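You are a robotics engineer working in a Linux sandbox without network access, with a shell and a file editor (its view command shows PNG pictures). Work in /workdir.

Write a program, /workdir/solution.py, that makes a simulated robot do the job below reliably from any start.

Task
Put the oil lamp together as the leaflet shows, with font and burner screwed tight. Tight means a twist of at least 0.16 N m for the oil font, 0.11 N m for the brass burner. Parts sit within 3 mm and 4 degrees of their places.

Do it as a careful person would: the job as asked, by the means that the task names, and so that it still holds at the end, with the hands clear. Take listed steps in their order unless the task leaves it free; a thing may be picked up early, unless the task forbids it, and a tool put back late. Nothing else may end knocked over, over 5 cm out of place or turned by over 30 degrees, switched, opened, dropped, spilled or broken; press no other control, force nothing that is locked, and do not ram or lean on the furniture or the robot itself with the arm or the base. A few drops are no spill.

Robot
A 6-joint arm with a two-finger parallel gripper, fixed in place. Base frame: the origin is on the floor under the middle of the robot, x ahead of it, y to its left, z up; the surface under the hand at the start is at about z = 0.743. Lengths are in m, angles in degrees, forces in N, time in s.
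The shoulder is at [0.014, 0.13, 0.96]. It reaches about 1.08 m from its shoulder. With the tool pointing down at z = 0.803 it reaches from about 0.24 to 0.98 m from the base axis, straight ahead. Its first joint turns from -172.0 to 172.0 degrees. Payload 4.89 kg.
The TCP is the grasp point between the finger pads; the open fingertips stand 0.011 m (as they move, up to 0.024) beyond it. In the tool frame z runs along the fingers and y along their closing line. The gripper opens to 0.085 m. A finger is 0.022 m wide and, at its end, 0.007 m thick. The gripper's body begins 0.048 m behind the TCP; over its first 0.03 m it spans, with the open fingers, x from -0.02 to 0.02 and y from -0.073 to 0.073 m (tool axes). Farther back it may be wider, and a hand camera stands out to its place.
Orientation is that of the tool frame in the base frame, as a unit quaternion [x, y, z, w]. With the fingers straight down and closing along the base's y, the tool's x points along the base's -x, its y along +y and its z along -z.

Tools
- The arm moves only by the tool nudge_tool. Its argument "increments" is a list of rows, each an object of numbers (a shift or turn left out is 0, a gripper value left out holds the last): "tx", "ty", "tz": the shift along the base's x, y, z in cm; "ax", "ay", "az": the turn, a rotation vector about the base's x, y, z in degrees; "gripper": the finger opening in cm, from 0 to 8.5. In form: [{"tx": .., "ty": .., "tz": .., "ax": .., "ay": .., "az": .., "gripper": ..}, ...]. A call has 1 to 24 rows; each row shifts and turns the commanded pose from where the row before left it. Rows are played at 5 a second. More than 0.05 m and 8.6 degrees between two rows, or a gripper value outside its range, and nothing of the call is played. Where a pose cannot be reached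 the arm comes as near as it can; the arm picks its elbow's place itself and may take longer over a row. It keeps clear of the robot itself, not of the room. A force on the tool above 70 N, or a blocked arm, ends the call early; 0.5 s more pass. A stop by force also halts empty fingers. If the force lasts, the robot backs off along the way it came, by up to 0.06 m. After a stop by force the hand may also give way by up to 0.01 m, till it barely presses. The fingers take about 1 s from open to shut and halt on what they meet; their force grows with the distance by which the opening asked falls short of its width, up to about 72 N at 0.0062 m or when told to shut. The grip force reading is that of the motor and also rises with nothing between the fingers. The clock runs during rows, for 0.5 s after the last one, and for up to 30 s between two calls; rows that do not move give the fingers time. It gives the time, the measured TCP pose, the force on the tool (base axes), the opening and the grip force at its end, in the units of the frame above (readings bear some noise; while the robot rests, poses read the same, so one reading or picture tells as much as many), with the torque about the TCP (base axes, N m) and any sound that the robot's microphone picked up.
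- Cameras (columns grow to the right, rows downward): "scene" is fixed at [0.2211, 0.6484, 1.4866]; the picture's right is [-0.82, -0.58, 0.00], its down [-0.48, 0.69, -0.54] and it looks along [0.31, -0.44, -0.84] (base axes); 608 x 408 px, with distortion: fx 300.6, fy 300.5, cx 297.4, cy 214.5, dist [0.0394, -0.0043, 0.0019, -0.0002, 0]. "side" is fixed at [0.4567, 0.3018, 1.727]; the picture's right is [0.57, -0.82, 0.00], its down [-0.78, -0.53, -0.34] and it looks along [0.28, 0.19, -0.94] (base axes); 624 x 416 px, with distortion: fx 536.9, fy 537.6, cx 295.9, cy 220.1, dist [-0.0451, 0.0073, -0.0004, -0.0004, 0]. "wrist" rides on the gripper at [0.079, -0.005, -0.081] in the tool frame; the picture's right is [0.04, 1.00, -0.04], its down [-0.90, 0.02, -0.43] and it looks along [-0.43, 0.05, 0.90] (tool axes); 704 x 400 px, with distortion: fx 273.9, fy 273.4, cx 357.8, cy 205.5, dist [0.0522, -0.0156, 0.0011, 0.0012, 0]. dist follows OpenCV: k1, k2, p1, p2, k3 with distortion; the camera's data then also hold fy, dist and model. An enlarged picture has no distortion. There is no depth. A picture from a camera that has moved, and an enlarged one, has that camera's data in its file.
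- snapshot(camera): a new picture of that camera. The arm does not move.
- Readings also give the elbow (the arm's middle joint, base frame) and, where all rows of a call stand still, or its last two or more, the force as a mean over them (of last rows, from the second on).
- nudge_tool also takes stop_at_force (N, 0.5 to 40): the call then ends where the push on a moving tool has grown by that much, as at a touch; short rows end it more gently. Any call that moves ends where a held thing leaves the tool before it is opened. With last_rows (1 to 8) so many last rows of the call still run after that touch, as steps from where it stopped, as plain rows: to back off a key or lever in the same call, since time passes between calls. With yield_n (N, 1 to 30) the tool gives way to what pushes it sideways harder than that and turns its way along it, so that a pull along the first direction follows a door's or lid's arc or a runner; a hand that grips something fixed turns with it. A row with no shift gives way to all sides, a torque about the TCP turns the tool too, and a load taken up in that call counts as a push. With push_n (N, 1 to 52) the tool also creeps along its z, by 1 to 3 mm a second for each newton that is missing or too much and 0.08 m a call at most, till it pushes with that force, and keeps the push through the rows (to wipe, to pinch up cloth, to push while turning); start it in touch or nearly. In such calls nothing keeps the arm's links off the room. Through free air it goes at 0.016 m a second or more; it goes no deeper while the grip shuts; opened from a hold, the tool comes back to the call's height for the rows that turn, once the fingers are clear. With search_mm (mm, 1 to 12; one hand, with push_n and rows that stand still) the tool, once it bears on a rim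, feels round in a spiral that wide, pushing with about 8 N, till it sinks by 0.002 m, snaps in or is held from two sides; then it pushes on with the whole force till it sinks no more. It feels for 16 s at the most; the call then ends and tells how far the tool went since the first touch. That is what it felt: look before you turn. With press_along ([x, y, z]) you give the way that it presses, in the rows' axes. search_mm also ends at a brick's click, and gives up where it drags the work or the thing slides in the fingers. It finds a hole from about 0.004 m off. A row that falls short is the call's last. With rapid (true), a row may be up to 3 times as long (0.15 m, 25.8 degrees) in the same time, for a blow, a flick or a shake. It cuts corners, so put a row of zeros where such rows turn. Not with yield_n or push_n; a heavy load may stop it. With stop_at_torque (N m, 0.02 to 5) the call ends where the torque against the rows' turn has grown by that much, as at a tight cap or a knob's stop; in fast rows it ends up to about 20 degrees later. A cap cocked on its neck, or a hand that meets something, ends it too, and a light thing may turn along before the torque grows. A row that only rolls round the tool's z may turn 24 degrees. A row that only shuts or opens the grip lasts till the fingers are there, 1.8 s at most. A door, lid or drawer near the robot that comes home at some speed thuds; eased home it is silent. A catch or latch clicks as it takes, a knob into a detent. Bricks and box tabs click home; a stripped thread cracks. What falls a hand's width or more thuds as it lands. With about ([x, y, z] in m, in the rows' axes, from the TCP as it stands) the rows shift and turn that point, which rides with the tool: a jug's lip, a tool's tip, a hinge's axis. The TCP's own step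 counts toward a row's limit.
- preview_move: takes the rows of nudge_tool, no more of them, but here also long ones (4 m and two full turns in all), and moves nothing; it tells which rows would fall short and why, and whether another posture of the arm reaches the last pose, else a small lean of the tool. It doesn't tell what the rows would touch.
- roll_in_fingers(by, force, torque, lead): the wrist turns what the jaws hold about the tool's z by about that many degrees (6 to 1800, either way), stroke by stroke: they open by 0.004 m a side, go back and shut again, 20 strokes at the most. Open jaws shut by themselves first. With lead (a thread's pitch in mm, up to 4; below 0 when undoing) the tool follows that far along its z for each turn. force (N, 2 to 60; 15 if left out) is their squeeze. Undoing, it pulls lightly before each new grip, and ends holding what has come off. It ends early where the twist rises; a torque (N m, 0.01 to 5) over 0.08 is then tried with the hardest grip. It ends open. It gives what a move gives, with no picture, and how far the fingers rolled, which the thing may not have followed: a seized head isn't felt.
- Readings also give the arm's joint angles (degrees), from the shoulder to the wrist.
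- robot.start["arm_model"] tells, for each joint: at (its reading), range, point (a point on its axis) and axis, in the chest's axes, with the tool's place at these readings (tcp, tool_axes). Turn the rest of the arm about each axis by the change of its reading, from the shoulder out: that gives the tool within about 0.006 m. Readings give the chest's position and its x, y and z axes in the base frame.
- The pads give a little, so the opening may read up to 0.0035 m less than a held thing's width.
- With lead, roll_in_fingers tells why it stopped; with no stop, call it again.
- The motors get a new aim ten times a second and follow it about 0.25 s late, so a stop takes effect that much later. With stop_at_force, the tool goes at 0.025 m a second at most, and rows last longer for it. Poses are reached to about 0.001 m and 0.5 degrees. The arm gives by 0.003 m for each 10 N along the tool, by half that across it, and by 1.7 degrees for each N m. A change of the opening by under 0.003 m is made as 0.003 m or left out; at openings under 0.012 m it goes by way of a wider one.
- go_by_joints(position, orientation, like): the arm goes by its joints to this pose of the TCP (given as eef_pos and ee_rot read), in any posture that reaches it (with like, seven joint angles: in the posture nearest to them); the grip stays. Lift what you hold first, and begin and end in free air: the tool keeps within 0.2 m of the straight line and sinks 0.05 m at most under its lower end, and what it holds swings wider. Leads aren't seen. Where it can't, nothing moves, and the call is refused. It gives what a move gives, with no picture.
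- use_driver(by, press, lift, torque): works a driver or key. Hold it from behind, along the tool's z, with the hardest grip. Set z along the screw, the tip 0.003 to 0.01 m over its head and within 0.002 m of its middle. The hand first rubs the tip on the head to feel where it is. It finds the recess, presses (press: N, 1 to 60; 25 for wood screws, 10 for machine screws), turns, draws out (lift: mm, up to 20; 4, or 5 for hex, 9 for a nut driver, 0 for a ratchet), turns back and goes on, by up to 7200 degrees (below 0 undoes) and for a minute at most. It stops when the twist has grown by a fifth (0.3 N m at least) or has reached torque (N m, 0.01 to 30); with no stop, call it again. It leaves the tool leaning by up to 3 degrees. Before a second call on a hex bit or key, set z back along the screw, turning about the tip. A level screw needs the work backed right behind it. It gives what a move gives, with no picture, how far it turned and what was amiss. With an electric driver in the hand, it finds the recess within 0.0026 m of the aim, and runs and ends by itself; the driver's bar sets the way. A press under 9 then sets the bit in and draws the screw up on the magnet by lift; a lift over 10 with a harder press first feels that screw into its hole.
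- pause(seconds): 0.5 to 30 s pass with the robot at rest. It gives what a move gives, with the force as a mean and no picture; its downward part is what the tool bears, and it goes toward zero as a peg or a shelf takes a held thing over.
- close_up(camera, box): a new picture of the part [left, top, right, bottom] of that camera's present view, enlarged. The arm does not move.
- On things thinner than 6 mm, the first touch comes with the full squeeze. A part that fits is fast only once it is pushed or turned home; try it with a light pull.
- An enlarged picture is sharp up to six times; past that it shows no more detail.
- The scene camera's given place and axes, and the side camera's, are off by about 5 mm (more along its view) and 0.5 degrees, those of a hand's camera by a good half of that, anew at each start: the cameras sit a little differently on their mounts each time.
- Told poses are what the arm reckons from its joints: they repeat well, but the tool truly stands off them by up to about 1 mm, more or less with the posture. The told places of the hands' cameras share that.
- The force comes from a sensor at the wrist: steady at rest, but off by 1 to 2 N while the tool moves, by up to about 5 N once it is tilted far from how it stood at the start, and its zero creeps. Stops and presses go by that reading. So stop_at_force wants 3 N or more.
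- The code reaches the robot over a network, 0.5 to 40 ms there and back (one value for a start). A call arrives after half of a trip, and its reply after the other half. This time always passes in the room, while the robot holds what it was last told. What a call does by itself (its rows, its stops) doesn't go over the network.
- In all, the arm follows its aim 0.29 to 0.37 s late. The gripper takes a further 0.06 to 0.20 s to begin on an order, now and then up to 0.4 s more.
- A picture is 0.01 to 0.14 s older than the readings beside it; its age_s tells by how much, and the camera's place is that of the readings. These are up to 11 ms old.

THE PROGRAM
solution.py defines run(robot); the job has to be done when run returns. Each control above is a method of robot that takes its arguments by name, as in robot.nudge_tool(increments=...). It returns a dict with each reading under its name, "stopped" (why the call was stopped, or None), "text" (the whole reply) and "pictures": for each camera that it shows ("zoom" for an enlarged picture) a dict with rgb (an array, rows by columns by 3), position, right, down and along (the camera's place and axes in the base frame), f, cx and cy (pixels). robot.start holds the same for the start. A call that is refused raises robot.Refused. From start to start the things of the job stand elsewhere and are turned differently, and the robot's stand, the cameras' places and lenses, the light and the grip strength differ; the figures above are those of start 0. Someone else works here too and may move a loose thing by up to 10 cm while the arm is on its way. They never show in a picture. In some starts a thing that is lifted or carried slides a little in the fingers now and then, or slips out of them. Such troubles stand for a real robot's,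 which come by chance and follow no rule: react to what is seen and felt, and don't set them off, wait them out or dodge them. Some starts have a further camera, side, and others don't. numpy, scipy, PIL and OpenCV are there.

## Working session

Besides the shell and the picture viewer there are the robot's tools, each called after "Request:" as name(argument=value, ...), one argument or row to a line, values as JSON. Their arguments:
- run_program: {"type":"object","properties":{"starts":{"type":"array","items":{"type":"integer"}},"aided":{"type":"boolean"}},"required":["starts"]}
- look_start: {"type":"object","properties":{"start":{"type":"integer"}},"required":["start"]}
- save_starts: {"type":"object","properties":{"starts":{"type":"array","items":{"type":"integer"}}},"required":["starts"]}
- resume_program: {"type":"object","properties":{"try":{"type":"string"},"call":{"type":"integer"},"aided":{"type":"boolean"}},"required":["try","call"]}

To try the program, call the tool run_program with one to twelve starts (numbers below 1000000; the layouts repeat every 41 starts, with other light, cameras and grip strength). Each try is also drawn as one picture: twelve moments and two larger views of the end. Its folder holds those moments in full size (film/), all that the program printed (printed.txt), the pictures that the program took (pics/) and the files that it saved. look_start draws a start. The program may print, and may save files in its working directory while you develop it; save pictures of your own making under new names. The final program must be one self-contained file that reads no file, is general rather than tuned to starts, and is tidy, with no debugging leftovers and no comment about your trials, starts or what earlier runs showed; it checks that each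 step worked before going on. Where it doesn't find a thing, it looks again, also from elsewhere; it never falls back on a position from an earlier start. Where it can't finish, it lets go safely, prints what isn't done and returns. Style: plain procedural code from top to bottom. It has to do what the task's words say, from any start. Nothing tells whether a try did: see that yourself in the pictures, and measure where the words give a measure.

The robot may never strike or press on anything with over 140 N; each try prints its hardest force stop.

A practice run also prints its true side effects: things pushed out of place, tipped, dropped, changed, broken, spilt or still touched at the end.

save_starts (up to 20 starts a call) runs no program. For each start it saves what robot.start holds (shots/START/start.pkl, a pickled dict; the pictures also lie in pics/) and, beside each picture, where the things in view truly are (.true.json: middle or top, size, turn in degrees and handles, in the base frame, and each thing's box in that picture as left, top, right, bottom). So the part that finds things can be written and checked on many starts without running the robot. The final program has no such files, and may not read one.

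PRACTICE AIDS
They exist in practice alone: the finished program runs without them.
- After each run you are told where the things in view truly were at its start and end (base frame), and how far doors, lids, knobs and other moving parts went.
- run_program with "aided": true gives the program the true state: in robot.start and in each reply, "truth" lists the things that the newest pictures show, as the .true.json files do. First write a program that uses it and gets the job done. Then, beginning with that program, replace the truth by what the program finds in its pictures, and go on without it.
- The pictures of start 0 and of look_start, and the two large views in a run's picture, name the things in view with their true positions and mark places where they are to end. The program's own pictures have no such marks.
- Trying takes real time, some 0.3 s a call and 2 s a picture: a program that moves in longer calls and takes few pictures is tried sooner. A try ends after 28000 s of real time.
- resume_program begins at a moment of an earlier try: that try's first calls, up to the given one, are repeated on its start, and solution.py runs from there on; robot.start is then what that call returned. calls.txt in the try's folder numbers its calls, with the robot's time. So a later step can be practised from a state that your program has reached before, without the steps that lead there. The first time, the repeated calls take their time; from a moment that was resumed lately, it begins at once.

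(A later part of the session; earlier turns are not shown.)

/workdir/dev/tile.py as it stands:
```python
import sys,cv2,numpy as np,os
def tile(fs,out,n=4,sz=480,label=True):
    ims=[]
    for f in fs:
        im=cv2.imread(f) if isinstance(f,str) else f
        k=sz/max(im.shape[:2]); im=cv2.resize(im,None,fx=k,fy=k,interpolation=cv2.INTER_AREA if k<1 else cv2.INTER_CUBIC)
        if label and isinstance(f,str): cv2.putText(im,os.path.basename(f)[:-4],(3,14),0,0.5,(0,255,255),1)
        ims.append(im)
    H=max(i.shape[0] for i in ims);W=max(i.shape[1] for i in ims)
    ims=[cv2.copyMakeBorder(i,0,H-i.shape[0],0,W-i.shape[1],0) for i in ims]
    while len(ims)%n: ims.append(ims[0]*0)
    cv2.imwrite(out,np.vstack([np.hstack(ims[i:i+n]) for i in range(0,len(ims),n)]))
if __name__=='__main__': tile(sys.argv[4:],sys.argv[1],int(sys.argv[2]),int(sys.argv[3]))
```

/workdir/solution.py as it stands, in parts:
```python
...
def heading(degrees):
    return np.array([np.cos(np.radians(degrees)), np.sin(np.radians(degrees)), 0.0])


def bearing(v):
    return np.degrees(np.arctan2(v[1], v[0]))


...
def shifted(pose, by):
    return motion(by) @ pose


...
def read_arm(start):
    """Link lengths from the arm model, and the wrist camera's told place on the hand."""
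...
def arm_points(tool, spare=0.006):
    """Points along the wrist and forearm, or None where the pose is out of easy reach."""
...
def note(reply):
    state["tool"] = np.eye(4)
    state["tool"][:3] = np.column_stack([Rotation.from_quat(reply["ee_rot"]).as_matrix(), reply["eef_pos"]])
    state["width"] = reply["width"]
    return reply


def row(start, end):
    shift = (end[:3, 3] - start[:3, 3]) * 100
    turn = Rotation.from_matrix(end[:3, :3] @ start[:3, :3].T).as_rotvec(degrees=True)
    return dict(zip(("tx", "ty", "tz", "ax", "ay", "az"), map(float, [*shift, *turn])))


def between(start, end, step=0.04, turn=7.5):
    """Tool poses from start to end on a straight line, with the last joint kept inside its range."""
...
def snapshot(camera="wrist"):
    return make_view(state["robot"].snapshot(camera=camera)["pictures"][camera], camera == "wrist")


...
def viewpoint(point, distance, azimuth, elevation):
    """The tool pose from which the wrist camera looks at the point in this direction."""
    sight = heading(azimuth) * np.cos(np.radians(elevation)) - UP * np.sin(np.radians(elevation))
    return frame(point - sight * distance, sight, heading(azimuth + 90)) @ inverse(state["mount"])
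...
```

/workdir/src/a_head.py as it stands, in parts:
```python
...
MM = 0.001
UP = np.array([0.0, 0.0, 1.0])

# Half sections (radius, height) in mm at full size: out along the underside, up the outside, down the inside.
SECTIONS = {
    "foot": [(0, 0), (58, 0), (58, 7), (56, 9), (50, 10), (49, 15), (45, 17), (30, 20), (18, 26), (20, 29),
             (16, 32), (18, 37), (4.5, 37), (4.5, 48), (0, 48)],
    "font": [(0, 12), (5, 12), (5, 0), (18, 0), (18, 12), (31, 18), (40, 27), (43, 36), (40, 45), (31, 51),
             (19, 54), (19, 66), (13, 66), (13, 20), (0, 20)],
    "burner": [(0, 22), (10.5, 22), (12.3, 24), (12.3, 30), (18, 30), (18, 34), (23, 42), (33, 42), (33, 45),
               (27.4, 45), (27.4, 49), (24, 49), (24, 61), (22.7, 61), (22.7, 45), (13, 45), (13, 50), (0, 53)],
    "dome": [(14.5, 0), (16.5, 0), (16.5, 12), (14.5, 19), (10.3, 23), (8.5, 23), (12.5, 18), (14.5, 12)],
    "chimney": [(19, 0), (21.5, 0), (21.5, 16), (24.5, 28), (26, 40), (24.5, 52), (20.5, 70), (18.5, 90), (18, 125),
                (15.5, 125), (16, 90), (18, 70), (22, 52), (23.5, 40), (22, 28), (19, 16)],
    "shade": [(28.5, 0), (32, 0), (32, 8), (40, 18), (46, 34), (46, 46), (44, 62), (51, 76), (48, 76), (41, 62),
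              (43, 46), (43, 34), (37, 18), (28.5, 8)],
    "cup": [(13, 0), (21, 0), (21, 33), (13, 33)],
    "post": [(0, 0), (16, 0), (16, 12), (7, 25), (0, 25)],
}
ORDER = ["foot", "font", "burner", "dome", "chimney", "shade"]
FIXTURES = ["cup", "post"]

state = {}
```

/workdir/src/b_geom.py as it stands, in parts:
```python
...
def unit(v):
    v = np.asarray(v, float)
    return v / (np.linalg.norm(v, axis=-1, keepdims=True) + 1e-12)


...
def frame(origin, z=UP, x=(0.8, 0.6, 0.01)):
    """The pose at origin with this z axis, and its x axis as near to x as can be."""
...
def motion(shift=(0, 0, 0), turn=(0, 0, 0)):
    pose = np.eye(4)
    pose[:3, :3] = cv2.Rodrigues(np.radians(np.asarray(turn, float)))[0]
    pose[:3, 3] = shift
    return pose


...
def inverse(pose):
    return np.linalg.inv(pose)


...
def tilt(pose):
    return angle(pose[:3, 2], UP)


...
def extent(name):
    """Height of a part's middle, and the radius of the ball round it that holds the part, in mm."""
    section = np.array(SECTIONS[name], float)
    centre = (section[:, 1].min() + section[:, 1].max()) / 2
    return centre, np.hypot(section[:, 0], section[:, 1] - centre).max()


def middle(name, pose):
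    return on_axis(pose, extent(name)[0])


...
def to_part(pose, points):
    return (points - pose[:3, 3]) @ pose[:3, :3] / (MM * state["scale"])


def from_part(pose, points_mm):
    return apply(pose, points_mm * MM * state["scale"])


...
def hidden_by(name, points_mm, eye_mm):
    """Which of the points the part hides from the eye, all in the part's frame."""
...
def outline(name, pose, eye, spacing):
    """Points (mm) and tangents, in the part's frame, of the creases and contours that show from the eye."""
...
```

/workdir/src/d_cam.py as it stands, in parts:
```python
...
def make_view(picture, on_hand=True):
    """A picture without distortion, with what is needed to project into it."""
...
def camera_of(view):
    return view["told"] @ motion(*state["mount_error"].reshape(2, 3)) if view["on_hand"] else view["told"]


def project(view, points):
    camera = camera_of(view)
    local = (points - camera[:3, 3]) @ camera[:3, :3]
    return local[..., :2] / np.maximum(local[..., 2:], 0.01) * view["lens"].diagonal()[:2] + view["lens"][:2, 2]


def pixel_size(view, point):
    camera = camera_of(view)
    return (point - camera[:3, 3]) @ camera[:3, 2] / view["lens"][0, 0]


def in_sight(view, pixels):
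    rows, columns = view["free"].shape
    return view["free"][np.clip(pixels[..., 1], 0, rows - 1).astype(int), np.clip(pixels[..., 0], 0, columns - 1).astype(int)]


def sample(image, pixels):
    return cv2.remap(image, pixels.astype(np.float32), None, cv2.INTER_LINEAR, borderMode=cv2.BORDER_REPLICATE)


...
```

```bash
cd /workdir; cat > src/e_fit.py <<'E'


# ---------------------------------------------------------------- laying outlines over edges

def tones(view):
    """The picture as lightness and two weighted colour differences, whatever its exposure."""
    if "tones" not in view:
        rgb = view["rgb"].astype(np.float32)
        level = np.log(rgb + 0.35 * rgb.mean())
        view["tones"] = level @ np.array([[0.3, 1.2, 0.5], [0.5, -1.2, 0.5], [0.2, 0, -1.0]], np.float32)
    return view["tones"]


def seen_outline(name, pose, view, spacing, others=()):
    """Outline points that neither the hand nor other parts hide, with their pixels and normals in the view."""
    eye = camera_of(view)[:3, 3]
    points, tangents = outline(name, pose, eye, spacing)
    world = from_part(pose, points)
    pixels = project(view, world)
    normals = unit(project(view, from_part(pose, points + tangents * 0.1)) - pixels)[:, ::-1] * [1, -1]
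    seen = in_sight(view, pixels)
    for other, place in others:
        if other != "chimney":
            seen &= ~hidden_by(other, to_part(place, world), to_part(place, eye))
    return points[seen], pixels[seen], normals[seen]


def nearest_edges(view, pixels, normals, reach):
    """For each pixel, the offset along its normal to the likeliest edge within reach, and that edge's weight."""
    blur = max(1, int(reach / 5))
    if ("blurred", blur) not in view:
        view["blurred", blur] = cv2.GaussianBlur(tones(view), (0, 0), 0.8 * blur)
    offsets = np.arange(-int(reach / blur * 2) - 2, int(reach / blur * 2) + 3) * blur / 2
    line = pixels[:, None] + normals[:, None] * offsets[:, None]
    tangents = normals[:, None, ::-1] * [1, -1] * blur
    profiles = np.array([sample(view["blurred", blur], line + tangents * k) for k in (-2, -1, 0, 1, 2)])
    across = np.linalg.norm(np.gradient(profiles.mean(0), axis=1), axis=-1) * 2
    lengthwise = np.linalg.norm(profiles[3] - profiles[1], axis=-1) / 2
    strength = np.maximum(across - 1.5 * lengthwise, 0)[:, 1:-1]
    before, here, after = across[:, :-2], across[:, 1:-1], across[:, 2:]
    weight = strength ** 2 / (strength ** 2 + 0.012 ** 2) * (here >= before) * (here > after)
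    best = np.arange(len(pixels)), (weight * strength ** 0.3 * np.exp(-(offsets[1:-1] / reach) ** 2 * 1.5)).argmax(1)
    peak = (before - after)[best] / (2 * (before - 2 * here + after)[best] - 1e-9)
    return offsets[1:-1][best[1]] + np.clip(peak, -0.5, 0.5) * blur / 2, weight[best]


def fit(name, pose, views, reaches, others=(), calibrate=False, stiffness=(0.01, 0.01)):
    """Move the part till its outline lies on edges, searching each of the reaches (mm) in turn.

    With calibrate, the size of the parts and the error of the camera's mount are found as well.
    Gives the pose and the share of the outline that found an edge."""
    centre = motion(UP * extent(name)[0] * MM)
    steps = np.array([MM, MM, MM, 1, 1] + ([0.01, MM, MM, MM, 0.1, 0.1, 0.1] if calibrate else []))
    prior = np.array([stiffness[0]] * 3 + [stiffness[1]] * 2 + [0.1] * 7)[:len(steps)]
    scale, mount_error, change = state["scale"], state["mount_error"], np.zeros(len(steps))

    def changed(by):
        by = by * steps
        if calibrate:
            state["scale"], state["mount_error"] = scale + by[5], mount_error + by[6:]
        return pose @ centre @ motion(by[:3], (*by[3:5], 0)) @ inverse(centre)

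    share = 0.0
    for reach in reaches:
        found, now = [], changed(change)
        for view in views:
            size = pixel_size(view, middle(name, now)) / MM
            points, pixels, normals = seen_outline(name, now, view, 1.5 if size < 0.6 else 3.0, others)
            if len(points) > 8 and size > 0:
                offsets, weights = nearest_edges(view, pixels, normals, max(reach / size, 1.5))
                found.append((view, points, pixels + normals * offsets[:, None], normals * size, weights,
                              np.full(len(points), max(reach / 3, 0.6 * size))))
        if not found:
            return now, 0.0

        def misses(by):
            at = changed(by)
            return np.concatenate([np.sum((project(v, from_part(at, p)) - edge) * n, 1) for v, p, edge, n, _, _ in found])

        weights, tolerance = (np.concatenate([entry[k] for entry in found]) for k in (4, 5))
        miss = misses(change)
        slope = np.column_stack([(misses(change + step) - miss) / 0.01 for step in np.eye(len(steps)) * 0.01])
        step = np.zeros(len(steps))
        for _ in range(4):
            trust = weights / (1 + ((miss + slope @ step) / tolerance) ** 2)
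            step = -np.linalg.solve(slope.T * trust @ slope + np.diag(prior), slope.T * trust @ miss + prior * change)
        change = change + step
        share = np.mean(weights * np.exp(-((miss + slope @ step) / tolerance / 1.5) ** 2))
    return changed(change), share
E
cat > dev/tl.py <<'E'
import glob,pickle,sys,time,os
sys.path.insert(0,'/workdir/dev')
exec(''.join(open(f).read() for f in sorted(glob.glob('/workdir/src/[a-z]_*.py'))))
from tile import tile
np.set_printoptions(precision=4,suppress=True,linewidth=200)
def draw(view,items,spacing=1.5):
    im=view['rgb'][:,:,::-1].copy(); im[~view['free']]=im[~view['free']]//2+np.array([60,0,0],'u1')
    for n,p in items:
        for u in seen_outline(n,p,view,spacing,[o for o in items if o[0]!=n])[1]: cv2.circle(im,(int(u[0]*16),int(u[1]*16)),14,(255,0,255),-1,cv2.LINE_AA,4)
    return im
def load(d):
    D=pickle.load(open(d+'/data.pkl','rb')); state.update(D['state']); return D
E
cat > dev/t1.py <<'E'
exec(open('/workdir/dev/tl.py').read())
for s in (5,28,1):
    D=load(f'runs/009_start{s}'); T=D['T']; state['scale']=T['chimney']['size'][2]/0.125; ims=[]
    for n in ORDER:
        if T[n]['tilt']>25: continue
        p=frame(np.array(T[n]['centre'])-UP*T[n]['size'][2]/2); t=time.time()
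        q,sh=fit(n,p,D[n],[6,4,3,2,1.5,1,1,0.7,0.7] if n=='foot' else [3,2,1.5,1,1,0.7,0.7],calibrate=n=='foot')
        print(s,n,(q-p)[:3,3]*1000,round(tilt(q),2),round(sh,2),round(time.time()-t,2), (round(state['scale'],4),T['chimney']['size'][2]/0.125,state['mount_error']) if n=='foot' else '')
        ims+=[draw(v,[(n,q)]) for v in D[n][-2:]]
tile(ims,'/tmp/a.png',3,660)
E
python3 dev/t1.py
```

```text
5 foot [ 0.484   0.5146 -0.5063] 0.32 0.62 0.65 (np.float64(0.9346), 0.944, array([-0.0005, -0.0013, -0.0021,  0.2776,  0.0139, -0.1256]))
5 font [-0.1781 -0.0322  0.0323] 0.23 0.74 0.12 
5 burner [-2.2547 -1.      0.3361] 0.4 0.68 0.17 
5 dome [0.1873 0.1982 1.2224] 0.41 0.76 0.08 
5 chimney [-0.1564  0.5271  1.3133] 0.22 0.48 0.08 
5 shade [-0.1176 -0.7477  0.6675] 0.07 0.53 0.17 
28 foot [ 0.8432 -0.2701  0.4038] 0.3 0.63 0.48 (np.float64(0.9714), 0.976, array([ 0.0001,  0.0002, -0.0061,  0.059 , -0.0717, -0.0942]))
28 font [0.3131 0.305  0.7055] 0.29 0.71 0.09 
28 dome [-2.6437 -1.9313  0.9086] 17.01 0.64 0.05 
28 chimney [ 0.278  -0.1     0.9769] 0.06 0.41 0.06 
28 shade [ 0.458  -0.4102  1.426 ] 0.14 0.38 0.13 
1 foot [-0.1538 -0.5357  0.3183] 0.35 0.51 0.5 (np.float64(0.9939), 1.0, array([ 0.0004,  0.0011,  0.0003,  0.0172, -0.2113,  0.2391]))
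1 font [ 0.2286 -0.4864  1.0863] 0.33 0.6 0.09 
1 burner [2.3925 1.3154 0.5353] 0.58 0.56 0.14 
1 dome [ 0.3014 -0.0454  1.1043] 0.4 0.66 0.06 
1 chimney [-0.576  -0.8892  1.6825] 0.41 0.33 0.07 
1 shade [ 0.0998 -0.9715  1.0936] 0.25 0.27 0.17 
```

View /tmp/a.png

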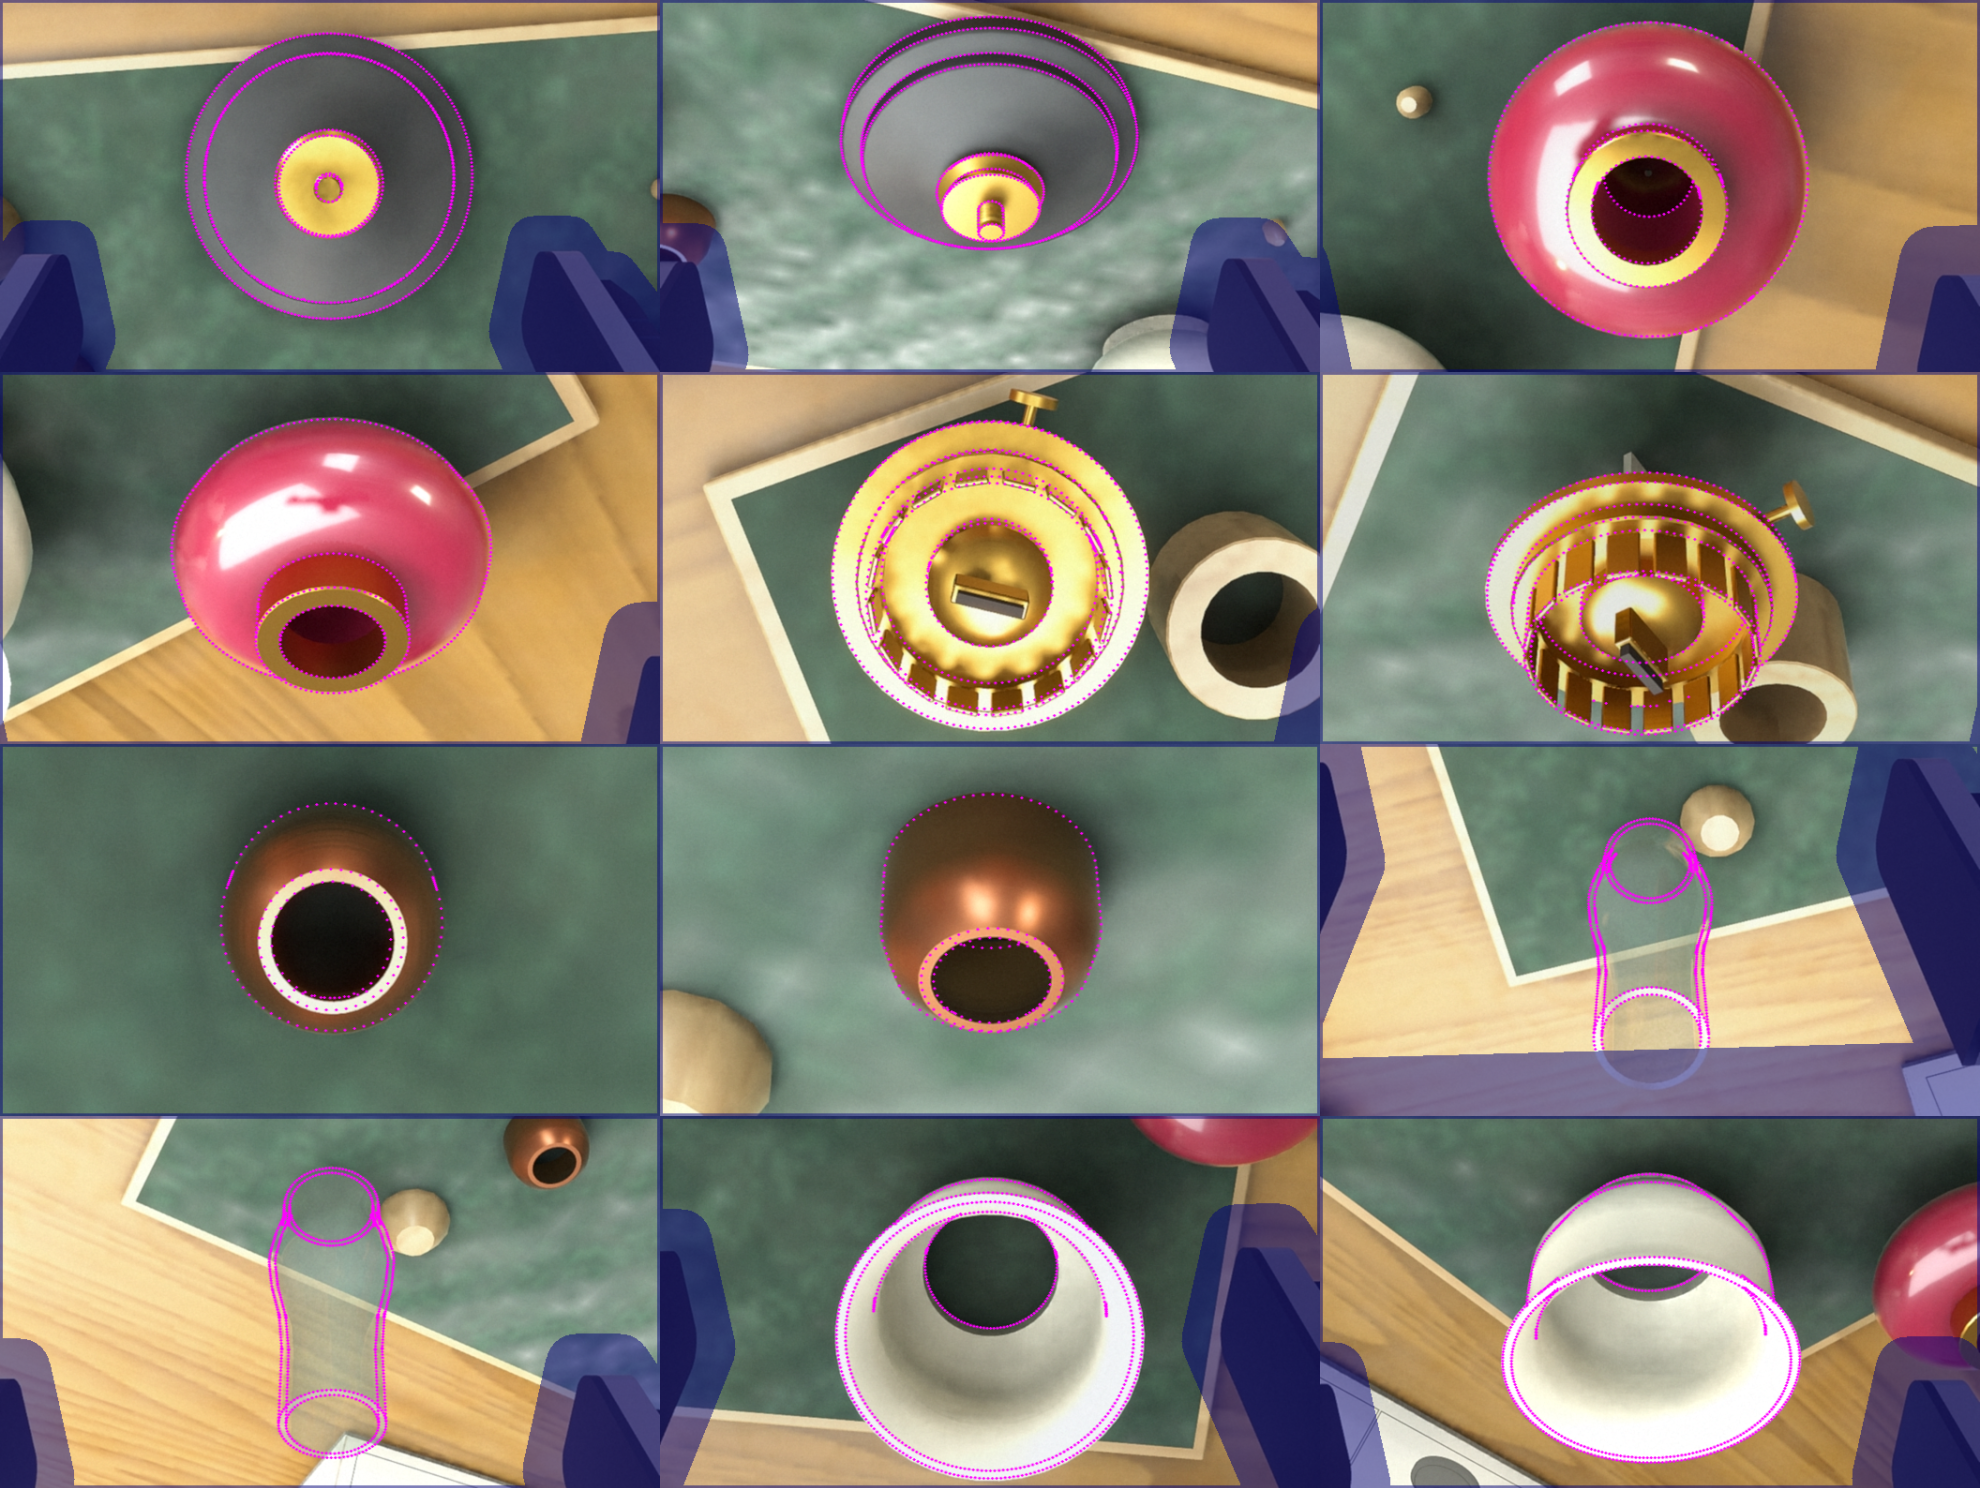

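```bash
cd /workdir; cat > dev/t2.py <<'E'
exec(open('/workdir/dev/tl.py').read())
SECTIONS['font']=[(0, 12), (5, 12), (5, 0), (18, 0), (18, 12), (31, 18), (40, 27), (43, 36), (40, 45), (31, 51),(19, 54), (19, 66), (13, 66), (13, 51),(38,36), (16, 15),(0,15)]
SECTIONS['shade']=[(28.5, 0), (32, 0), (32, 8), (40, 18), (45.5, 34), (46, 46), (44.5, 62), (51, 76), (48, 76), (41.5, 62), (43, 46), (42.5, 34), (37, 18), (28.5, 8)]
SECTIONS['dome']=[(14.5, 0), (16.5, 0), (16.5, 12), (14.5, 19), (10.3, 23), (8.5, 23), (12.5, 19), (14.5, 12)]
Ds=[]
for s in (1,5,28):
    D=load(f'runs/009_start{s}'); T=D['T']; state['scale']=T['chimney']['size'][2]/0.1255; D['pose']={}
    for n in ORDER:
        if T[n]['tilt']>25: continue
        p=frame(np.array(T[n]['centre'])-UP*T[n]['size'][2]/2)
        D['pose'][n],sh=fit(n,p,D[n],[6,4,3,2,1.5,1,1,0.7,0.7] if n=='foot' else [3,2,1.5,1,1,0.7,0.7],calibrate=n=='foot')
    D['cal']=dict(scale=state['scale'],mount_error=state['mount_error']); Ds.append(D)
def old(f,hand=True):
    d=pickle.load(open(f+'.pkl','rb')); d['cam']['rgb']=cv2.imread(f+'.png')[:,:,::-1]; state['tool']=frame(d['p'],d['R'][:,2],d['R'][:,0]); state['width']=0.085
    return make_view(d['cam'],hand)
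state.update(Ds[0]['cal'])
Ds[0]['shade']+=[old(f'runs/007_start1/shade_{e}') for e in (20,35)]
def refine(n,it=5):
  sec0=np.array(SECTIONS[n],float)
  for _ in range(it):
    sec=np.array(SECTIONS[n],float); K=len(sec); H=np.eye(2*K)*0.6; g=-0.6*(sec-sec0).ravel(); shs=[]
    for D in Ds:
        if n not in D['pose']: continue
        state.update(D['cal']); pose,sh=fit(n,D['pose'][n],D[n],[1,0.7],calibrate=n=='foot'); D['pose'][n]=pose; shs.append(round(sh,2)); D['cal']=dict(scale=state['scale'],mount_error=state['mount_error'])
        Js=[];rs=[];ws=[];nv=len(D[n])
        for iv,v in enumerate(D[n]):
            size=pixel_size(v,pose[:3,3])/MM; P,px,nm=seen_outline(n,pose,v,1.5); off,w=nearest_edges(v,px,nm,(1.5 if n=='shade' and _<2 else 1.0)/size)
            rz=np.column_stack([np.hypot(P[:,0],P[:,1]),P[:,2]]); d=np.roll(sec,-1,0)-sec
            t=np.clip(((rz[:,None]-sec)*d).sum(-1)/(d*d).sum(-1),0,1); k=np.linalg.norm(sec+t[...,None]*d-rz[:,None],axis=-1).argmin(1); t=t[np.arange(len(k)),k]
            dd=lambda dP:((project(v,from_part(pose,P+dP*0.01))-px)*nm).sum(1)*size/0.01
            dr=dd(unit(P*[1,1,0])); dz=dd(UP); J=np.zeros((len(P),2*K+5+2*nv)); i=np.arange(len(P))
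            J[i,2*k]=dr*(1-t);J[i,2*k+1]=dz*(1-t);J[i,2*((k+1)%K)]=dr*t;J[i,2*((k+1)%K)+1]=dz*t
            for a in range(3): J[:,2*K+a]=dd(np.eye(3)[a])
            for a in range(2): J[:,2*K+3+a]=dd(np.cross(np.eye(3)[a],P)/57)
            J[:,2*K+5+2*iv:2*K+7+2*iv]=nm
            Js.append(J);rs.append(off*size);ws.append(w/(1+(off*size/0.5)**2))
        J=np.vstack(Js);r=np.concatenate(rs);w=np.concatenate(ws); A=J.T*w@J; b=J.T*w@r
        A[2*K+5:,2*K+5:]+=np.eye(2*nv)*3
        if n!='foot' and tilt(pose)<3: A[2*K+2,2*K+2]+=30; b[2*K+2]+=30*(D['pose']['foot'][2,3]-pose[2,3])/MM
        X=np.linalg.solve(A[2*K:,2*K:],A[2*K:,:2*K]); H+=A[:2*K,:2*K]-A[:2*K,2*K:]@X; g+=b[:2*K]-X.T@b[2*K:]
    for i,(r_,z_) in enumerate(sec0):
        if r_==0: H[2*i,2*i]+=1e6
        if z_==0: H[2*i+1,2*i+1]+=1e6
        j=(i+1)%K
        for c in (0,1):
            if sec0[j,c]==sec0[i,c]: e=np.zeros(2*K);e[2*i+c]=1;e[2*j+c]=-1;H+=1e5*np.outer(e,e)
    SECTIONS[n]=[tuple(x) for x in (sec+np.linalg.solve(H,g).reshape(-1,2)).round(2).tolist()]
    for f in (skin,extent,distance_table): f.cache_clear()
  print(n,shs,[tuple(x) for x in np.round(SECTIONS[n],1).tolist()],[round((D['pose'][n][2,3]-D['pose']['foot'][2,3])*1000,1).item() for D in Ds if n in D['pose']])
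for n in ORDER: refine(n)
for D in Ds: print(D['cal'],D['pose']['foot'][2,3],D['T']['foot']['foot_top_z'])
D=Ds[0]; state.update(D['cal'])
tile([draw(v,[('shade',D['pose']['shade'])],3) for v in D['shade'][-2:]],'/tmp/a.png',2,800)
E
python3 dev/t2.py
```

```text
foot [np.float64(0.64), np.float64(0.72), np.float64(0.71)] [(0.0, -0.0), (57.9, -0.0), (57.9, 8.2), (56.0, 9.0), (50.0, 10.4), (48.5, 15.2), (45.0, 17.0), (30.0, 20.0), (20.1, 28.7), (20.1, 28.8), (16.3, 32.2), (18.1, 37.0), (4.8, 37.0), (4.8, 48.8), (0.0, 48.8)] [0.0, 0.0, 0.0]
font [np.float64(0.61), np.float64(0.63), np.float64(0.65)] [(-0.0, 12.0), (5.0, 12.0), (5.0, 0.0), (18.0, 0.0), (18.0, 12.0), (31.0, 18.0), (40.0, 27.6), (42.9, 35.7), (40.6, 45.2), (31.0, 51.0), (18.9, 55.3), (18.9, 66.6), (13.0, 66.6), (13.0, 51.4), (38.0, 36.0), (16.2, 15.0), (-0.0, 15.0)] [0.2, 0.1, 0.1]
burner [np.float64(0.66), np.float64(0.68)] [(0.0, 22.0), (10.5, 22.0), (12.3, 24.0), (12.3, 30.0), (18.0, 30.0), (18.0, 34.0), (23.0, 42.6), (33.2, 42.6), (33.2, 45.6), (27.5, 45.6), (27.5, 49.5), (23.9, 49.5), (23.9, 61.4), (23.0, 61.4), (23.0, 44.6), (12.8, 44.6), (12.8, 50.4), (0.0, 53.0)] [0.1, 0.6]
dome [np.float64(0.87), np.float64(0.87), np.float64(0.68)] [(13.8, -0.0), (16.5, 0.0), (16.5, 12.5), (14.7, 19.0), (10.6, 23.4), (8.7, 23.4), (12.1, 18.7), (13.8, 12.0)] [0.4, 0.7, -1.9]
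chimney [np.float64(0.42), np.float64(0.57), np.float64(0.45)] [(19.1, 0.0), (21.6, -0.0), (21.6, 17.7), (24.7, 29.2), (26.0, 40.4), (24.8, 52.6), (20.1, 70.7), (18.2, 89.8), (18.1, 126.0), (15.5, 126.0), (15.9, 89.8), (17.7, 70.4), (22.2, 51.9), (23.8, 39.4), (22.0, 27.7), (19.1, 16.0)] [0.2, 0.3, 0.2]
shade [np.float64(0.46), np.float64(0.59), np.float64(0.39)] [(28.6, -0.0), (31.8, 0.0), (31.8, 8.5), (41.7, 19.8), (46.6, 34.1), (46.1, 45.8), (42.6, 62.2), (51.4, 76.6), (48.0, 76.6), (41.1, 64.4), (42.7, 46.0), (42.5, 34.0), (37.0, 18.0), (28.6, 8.4)] [0.0, 0.3, 0.8]
{'scale': np.float64(0.9960855304723829), 'mount_error': array([ 0.0006,  0.0002,  0.001 , -0.168 , -0.2594,  0.0123])} 0.7535960531636655 [0.754, 0.801]
{'scale': np.float64(0.9364999995949965), 'mount_error': array([-0.0003, -0.0017, -0.0031,  0.1109, -0.0321, -0.2235])} 0.7465249365475092 [0.747, 0.791]
{'scale': np.float64(0.9721184962110971), 'mount_error': array([ 0.0003, -0.    , -0.0065,  0.001 , -0.1053,  0.0009])} 0.746903481112138 [0.747, 0.793]
```

View /tmp/a.png

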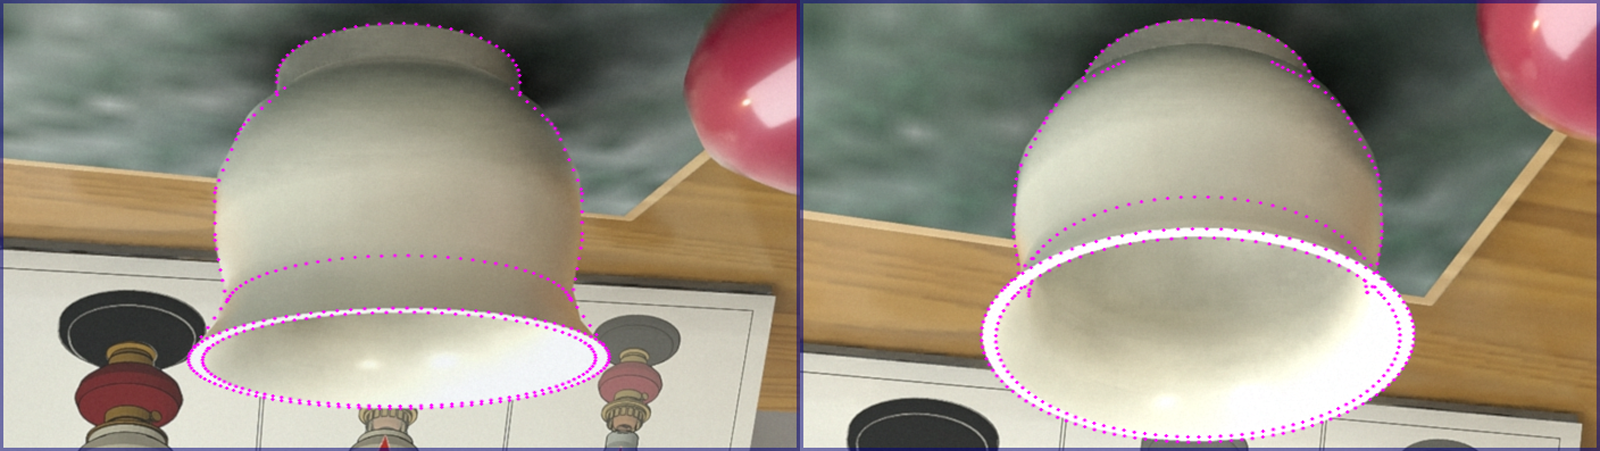

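```bash
cd /workdir; python3 - <<'E'
import re
s=open('dev/t2.py').read()
s=re.sub(r"SECTIONS\['shade'\]=.*", "SECTIONS['shade']=[(28.6,0),(31.8,0),(31.8,9),(38.5,15),(44,26),(46.8,40),(45.5,52),(43,62),(45.5,70),(51.4,76.6),(48,76.6),(42.2,70),(39.7,62),(42.2,52),(43.5,40),(40.7,26),(35.2,15),(28.6,9)]\nSECTIONS['foot']=[(0,0),(57.9,0),(57.9,8.2),(56,10),(50,10),(48.5,15.2),(45,17),(30,20),(18,26),(20.1,29),(16.3,32.2),(18.1,37),(4.6,37),(4.6,48.8),(0,48.8)]",s)
s=s.replace("for n in ORDER: refine(n)","refine('shade',6)")
open('dev/t2.py','w').write(s)
E
cat >> dev/t2.py <<'E'
D=Ds[2]; state.update(D['cal'])
tile([draw(v,list(D['pose'].items()),6) for v in D['survey']],'/tmp/a.png',3,660)
D=Ds[0]; state.update(D['cal']); zb=D['pose']['foot'][2,3]
def back(v,u,z):
    c=camera_of(v); d=c[:3,:3]@np.linalg.solve(v['lens'],[*u,1]); return c[:3,3]+d*(z-c[2,3])/d[2]
k=704/660
for n,src,iv,u,h in (('cup','burner',1,((1258-660)*k,(628-372)*k),33),('post','chimney',1,((1720-1320)*k,(832-744)*k),25)):
    best=[]
    for hh in range(18,42,3):
        SECTIONS[n]=[(13,0),(20,0),(20,hh),(13,hh)] if n=='cup' else [(0,0),(15.5,0),(15.5,hh-15),(7,hh),(0,hh)]
        for f in (skin,extent,distance_table): f.cache_clear()
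        P=back(D[src][iv],u,zb+hh*MM); P[2]=zb; p,sh=fit(n,frame(P),D[src]+D['survey'],[3,2,1,1],stiffness=(0.01,100)); best.append((sh,hh,p,SECTIONS[n]))
    sh,hh,p,SECTIONS[n]=max(best,key=lambda b:b[0])
    for f in (skin,extent,distance_table): f.cache_clear()
    D[n]=D[src]+D['survey']; D['pose'][n]=p; refine(n); refine(n)
E
python3 dev/t2.py
```

```text
shade [np.float64(0.62), np.float64(0.71), np.float64(0.54)] [(28.5, 0.0), (31.7, 0.0), (31.7, 8.6), (40.0, 15.9), (46.1, 29.7), (46.4, 40.7), (44.8, 51.8), (43.3, 61.4), (45.9, 70.2), (51.3, 76.6), (48.0, 76.6), (42.1, 68.7), (40.3, 60.4), (40.6, 53.1), (43.2, 39.9), (40.7, 26.0), (35.2, 15.0), (28.5, 8.0)] [-0.0, 0.3, 0.9]
{'scale': np.float64(0.995419494724503), 'mount_error': array([ 0.0004,  0.0002,  0.0015, -0.1713, -0.2051, -0.1941])} 0.753647437665971 [0.754, 0.801]
{'scale': np.float64(0.9352623412953086), 'mount_error': array([-0.0003, -0.0018, -0.0026,  0.1056, -0.0415, -0.0588])} 0.7465544217837189 [0.747, 0.791]
{'scale': np.float64(0.9687441418521), 'mount_error': array([ 0.0002, -0.0001, -0.0056, -0.012 , -0.0936, -0.0761])} 0.7470327381230284 [0.747, 0.793]Traceback (most recent call last):
  File "/workdir/dev/t2.py", line 69, in <module>
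    D[n]=D[src]+D['survey']; D['pose'][n]=p; refine(n); refine(n)
                                             ~~~~~~^^^
  File "/workdir/dev/t2.py", line 28, in refine
    size=pixel_size(v,pose[:3,3])/MM; P,px,nm=seen_outline(n,pose,v,1.5); off,w=nearest_edges(v,px,nm,(1.5 if n=='shade' and _<2 else 1.0)/size)
                                                                                ~~~~~~~~~~~~~^^^^^^^^^^^^^^^^^^^^^^^^^^^^^^^^^^^^^^^^^^^^^^^^^^^
  File "<string>", line 408, in nearest_edges
  File "<string>", line 348, in sample
cv2.error: OpenCV(4.12.0) /io/opencv/modules/imgproc/src/imgwarp.cpp:1703: error: (-215:Assertion failed) !_map1.empty() in function 'remap'
```

View /tmp/a.png

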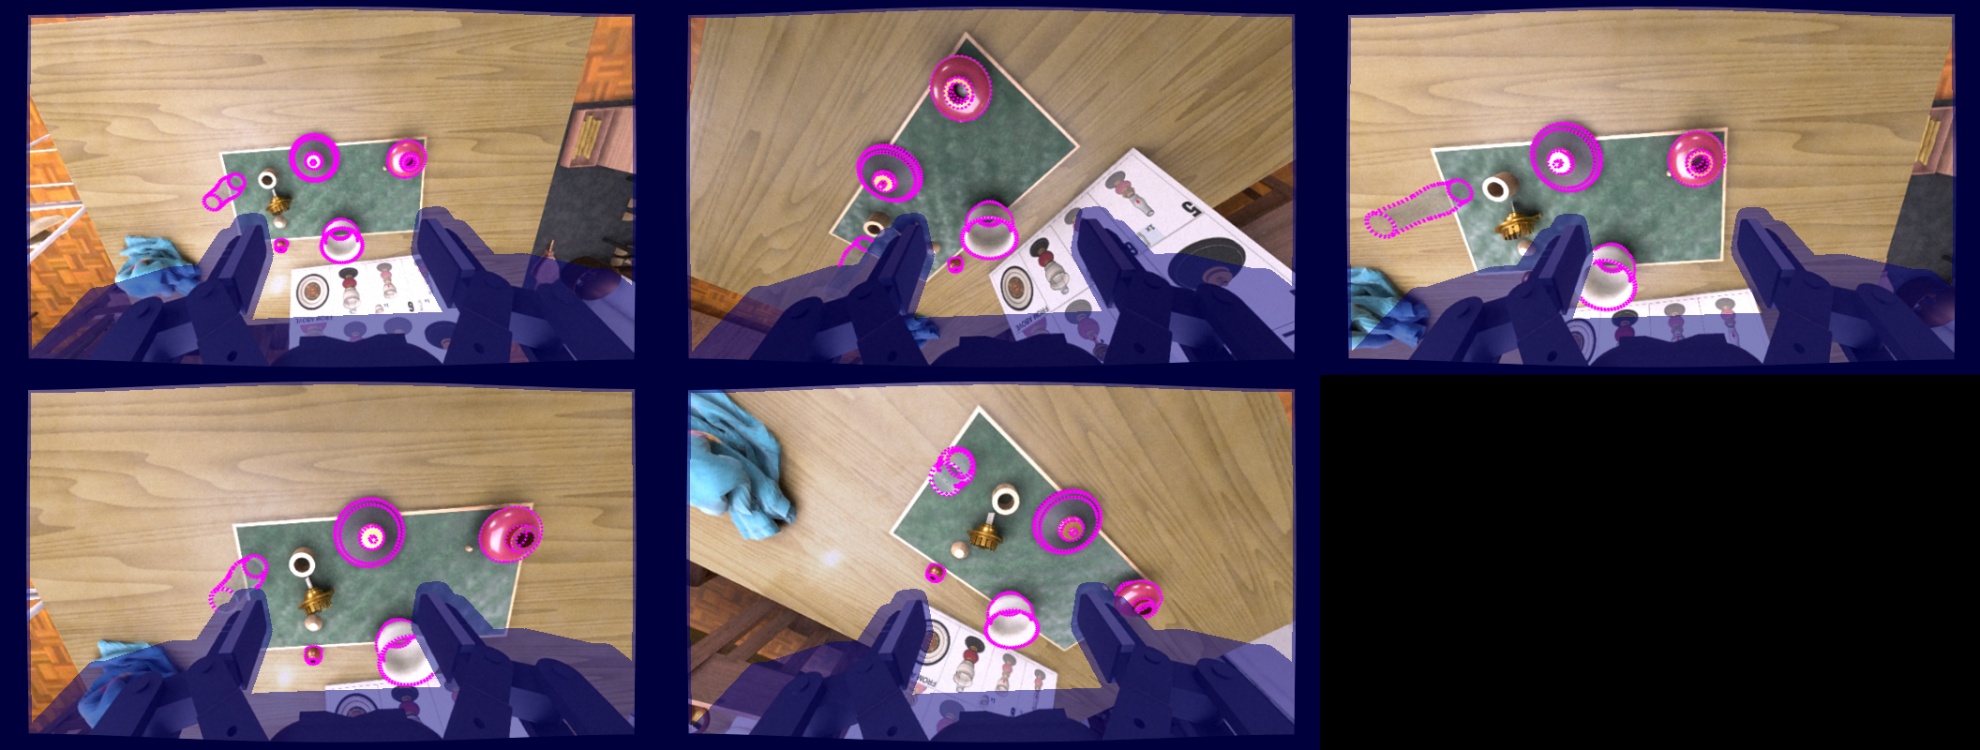

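```bash
cd /workdir; sed -i "s/D\[n\]=D\[src\]+D\['survey'\]; D/D[n]=[v for v in D[src]+D['survey'] if len(seen_outline(n,p,v,1.5)[0])>30]; D/" dev/t2.py; python3 dev/t2.py | tail -4
python3 - <<'E'
s=open('src/a_head.py').read()
a=s.index('SECTIONS = {'); b=s.index('ORDER =')
s=s[:a]+'''SECTIONS = {
    "foot": [(0, 0), (57.9, 0), (57.9, 8.2), (56, 10), (50, 10), (48.5, 15.2), (45, 17), (30, 20), (18, 26),
             (20.1, 29), (16.3, 32.2), (18.1, 37), (4.6, 37), (4.6, 48.8), (0, 48.8)],
    "font": [(0, 12), (5, 12), (5, 0), (18, 0), (18, 12), (31, 18), (40.2, 27.4), (43, 36), (40.4, 45.2), (31, 51.3),
             (18.9, 55), (18.9, 66.6), (13, 66.6), (13, 51.4), (38, 36), (16, 15), (0, 15)],
    "burner": [(0, 0), (5, 0), (5, 22), (10.5, 22), (12.3, 24), (12.3, 30.2), (18, 30.2), (18, 34), (23, 42.5),
               (33.2, 42.5), (33.2, 45.6), (27.5, 45.6), (27.5, 49.5), (23.9, 49.5), (23.9, 61.4), (22.9, 61.4),
               (22.9, 45.6), (12.8, 45.6), (12.8, 50.4), (0, 53)],
    "dome": [(13.8, 0), (16.5, 0), (16.5, 12.5), (14.7, 19), (10.6, 23.5), (8.7, 23.5), (12.1, 18.7), (13.8, 12)],
    "chimney": [(19.1, 0), (21.6, 0), (21.6, 17), (24.7, 29), (26, 40), (24.8, 52.4), (20.1, 70.5), (18.2, 90),
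                (18.1, 126), (15.5, 126), (15.8, 90), (17.7, 70.5), (22.2, 52), (23.7, 40), (22.1, 28.5), (19.1, 16.5)],
    "shade": [(28.5, 0), (31.7, 0), (31.7, 8.6), (40, 15.9), (46.1, 29.7), (46.4, 40.7), (44.8, 51.8), (43.3, 61.4),
              (45.9, 70.2), (51.3, 76.6), (48, 76.6), (42.6, 69.7), (40.1, 61), (41.5, 52), (43.2, 40.7),
              (42.9, 30), (36.8, 16), (28.5, 8.2)],
    "knob": [(18, 31), (39.5, 31), (39.5, 41.5), (18, 41.5)],
    "cup": [(13, 0), (20, 0), (20, 30), (13, 30)],
    "post": [(0, 0), (15.5, 0), (15.5, 12), (7, 26), (0, 26)],
}
'''+s[b:]
s=s.replace('UP = np.array([0.0, 0.0, 1.0])\n','UP = np.array([0.0, 0.0, 1.0])\nTOLD_TABLE_HEIGHT = 0.743\nBOARD_THICKNESS = 0.008\nBOARD_SIZE = np.array([0.502, 0.261])\n')
open('src/a_head.py','w').write(s)
E
cat > dev/e6.py <<'E'

import pickle
def go(t):
    chain=[state['tool']]+between(state['tool'],t); chain+=[chain[-1]]*2
    rows=[row(a,b) for a,b in zip(chain,chain[1:])]
    for i in range(0,len(rows),24):
        r=note(state['robot'].nudge_tool(increments=rows[i:i+24]))
        if r['stopped'] or 'out of reach' in r['text']: print(r['text'])
def run(robot):
    state.update(robot=robot,scale=1,mount_error=np.zeros(6),calibrated=False); read_arm(robot.start)
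    T={t['name'].split()[-1]:t for t in robot.start['truth']}
    out=dict(T=T,state={k:v for k,v in state.items() if k!='robot'},survey=[],start=robot.start)
    side=make_view(robot.start['pictures']['side'],False)
    g=np.stack(np.meshgrid(np.arange(0,1.2,.005),np.arange(0,1.1,.005),[0.75]),-1)[:,:,0]
    c=sample(side['rgb'],project(side,g)).astype(float); m=((c[...,1]>1.12*c[...,0])&(c[...,1]>0.97*c[...,2])&in_sight(side,project(side,g))).astype('u1')
    n,lab,st,_=cv2.connectedComponentsWithStats(cv2.morphologyEx(m,cv2.MORPH_CLOSE,np.ones((9,9)))); k=1+st[1:,4].argmax()
    rect=cv2.minAreaRect(g[lab==k][:,:2].astype('f4')); C=np.array([*rect[0],0.75]); b=bearing(C)
    go(shifted(state['tool'],UP*(1.08-state['tool'][2,3])))
    for fw,lat,h,az,el in [(-0.36,0.05,0.5,0,56),(-0.17,0.2,0.4,-20,55),(-0.04,0.1,0.38,0,52),(-0.04,-0.12,0.38,0,52),(-0.17,-0.22,0.4,20,55),(-0.3,-0.12,0.44,0,60)]:
        t=viewpoint(C+heading(b+90)*lat+heading(b)*fw+UP*h,0,b+az,el)
        while arm_points(t,0.02) is None and np.hypot(*t[:2,3])>0.6: t=shifted(t,-heading(bearing(t[:3,3]))*0.01)
        go(t); r=robot.snapshot(camera='wrist'); out['survey'].append(make_view(r['pictures']['wrist'])); T.update({t['name'].split()[-1]:t for t in r['truth']})
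    pickle.dump(out,open('data.pkl','wb'))
E
(cat src/[a-d]_*.py dev/e6.py) > solution.py
```

```text
cup [np.float64(0.6)] [(12.7, 0.0), (21.2, 0.0), (21.2, 32.2), (12.7, 32.2)] [1.0]
cup [np.float64(0.59)] [(12.6, 0.0), (21.2, 0.0), (21.2, 32.1), (12.6, 32.1)] [1.1]
post [np.float64(0.55)] [(0.0, 0.0), (16.5, 0.0), (16.5, 5.5), (8.2, 18.8), (0.0, 18.8)] [-0.7]
post [np.float64(0.76)] [(-0.0, 0.0), (16.8, 0.0), (16.8, 4.4), (8.6, 16.5), (0.0, 16.5)] [0.2]
```

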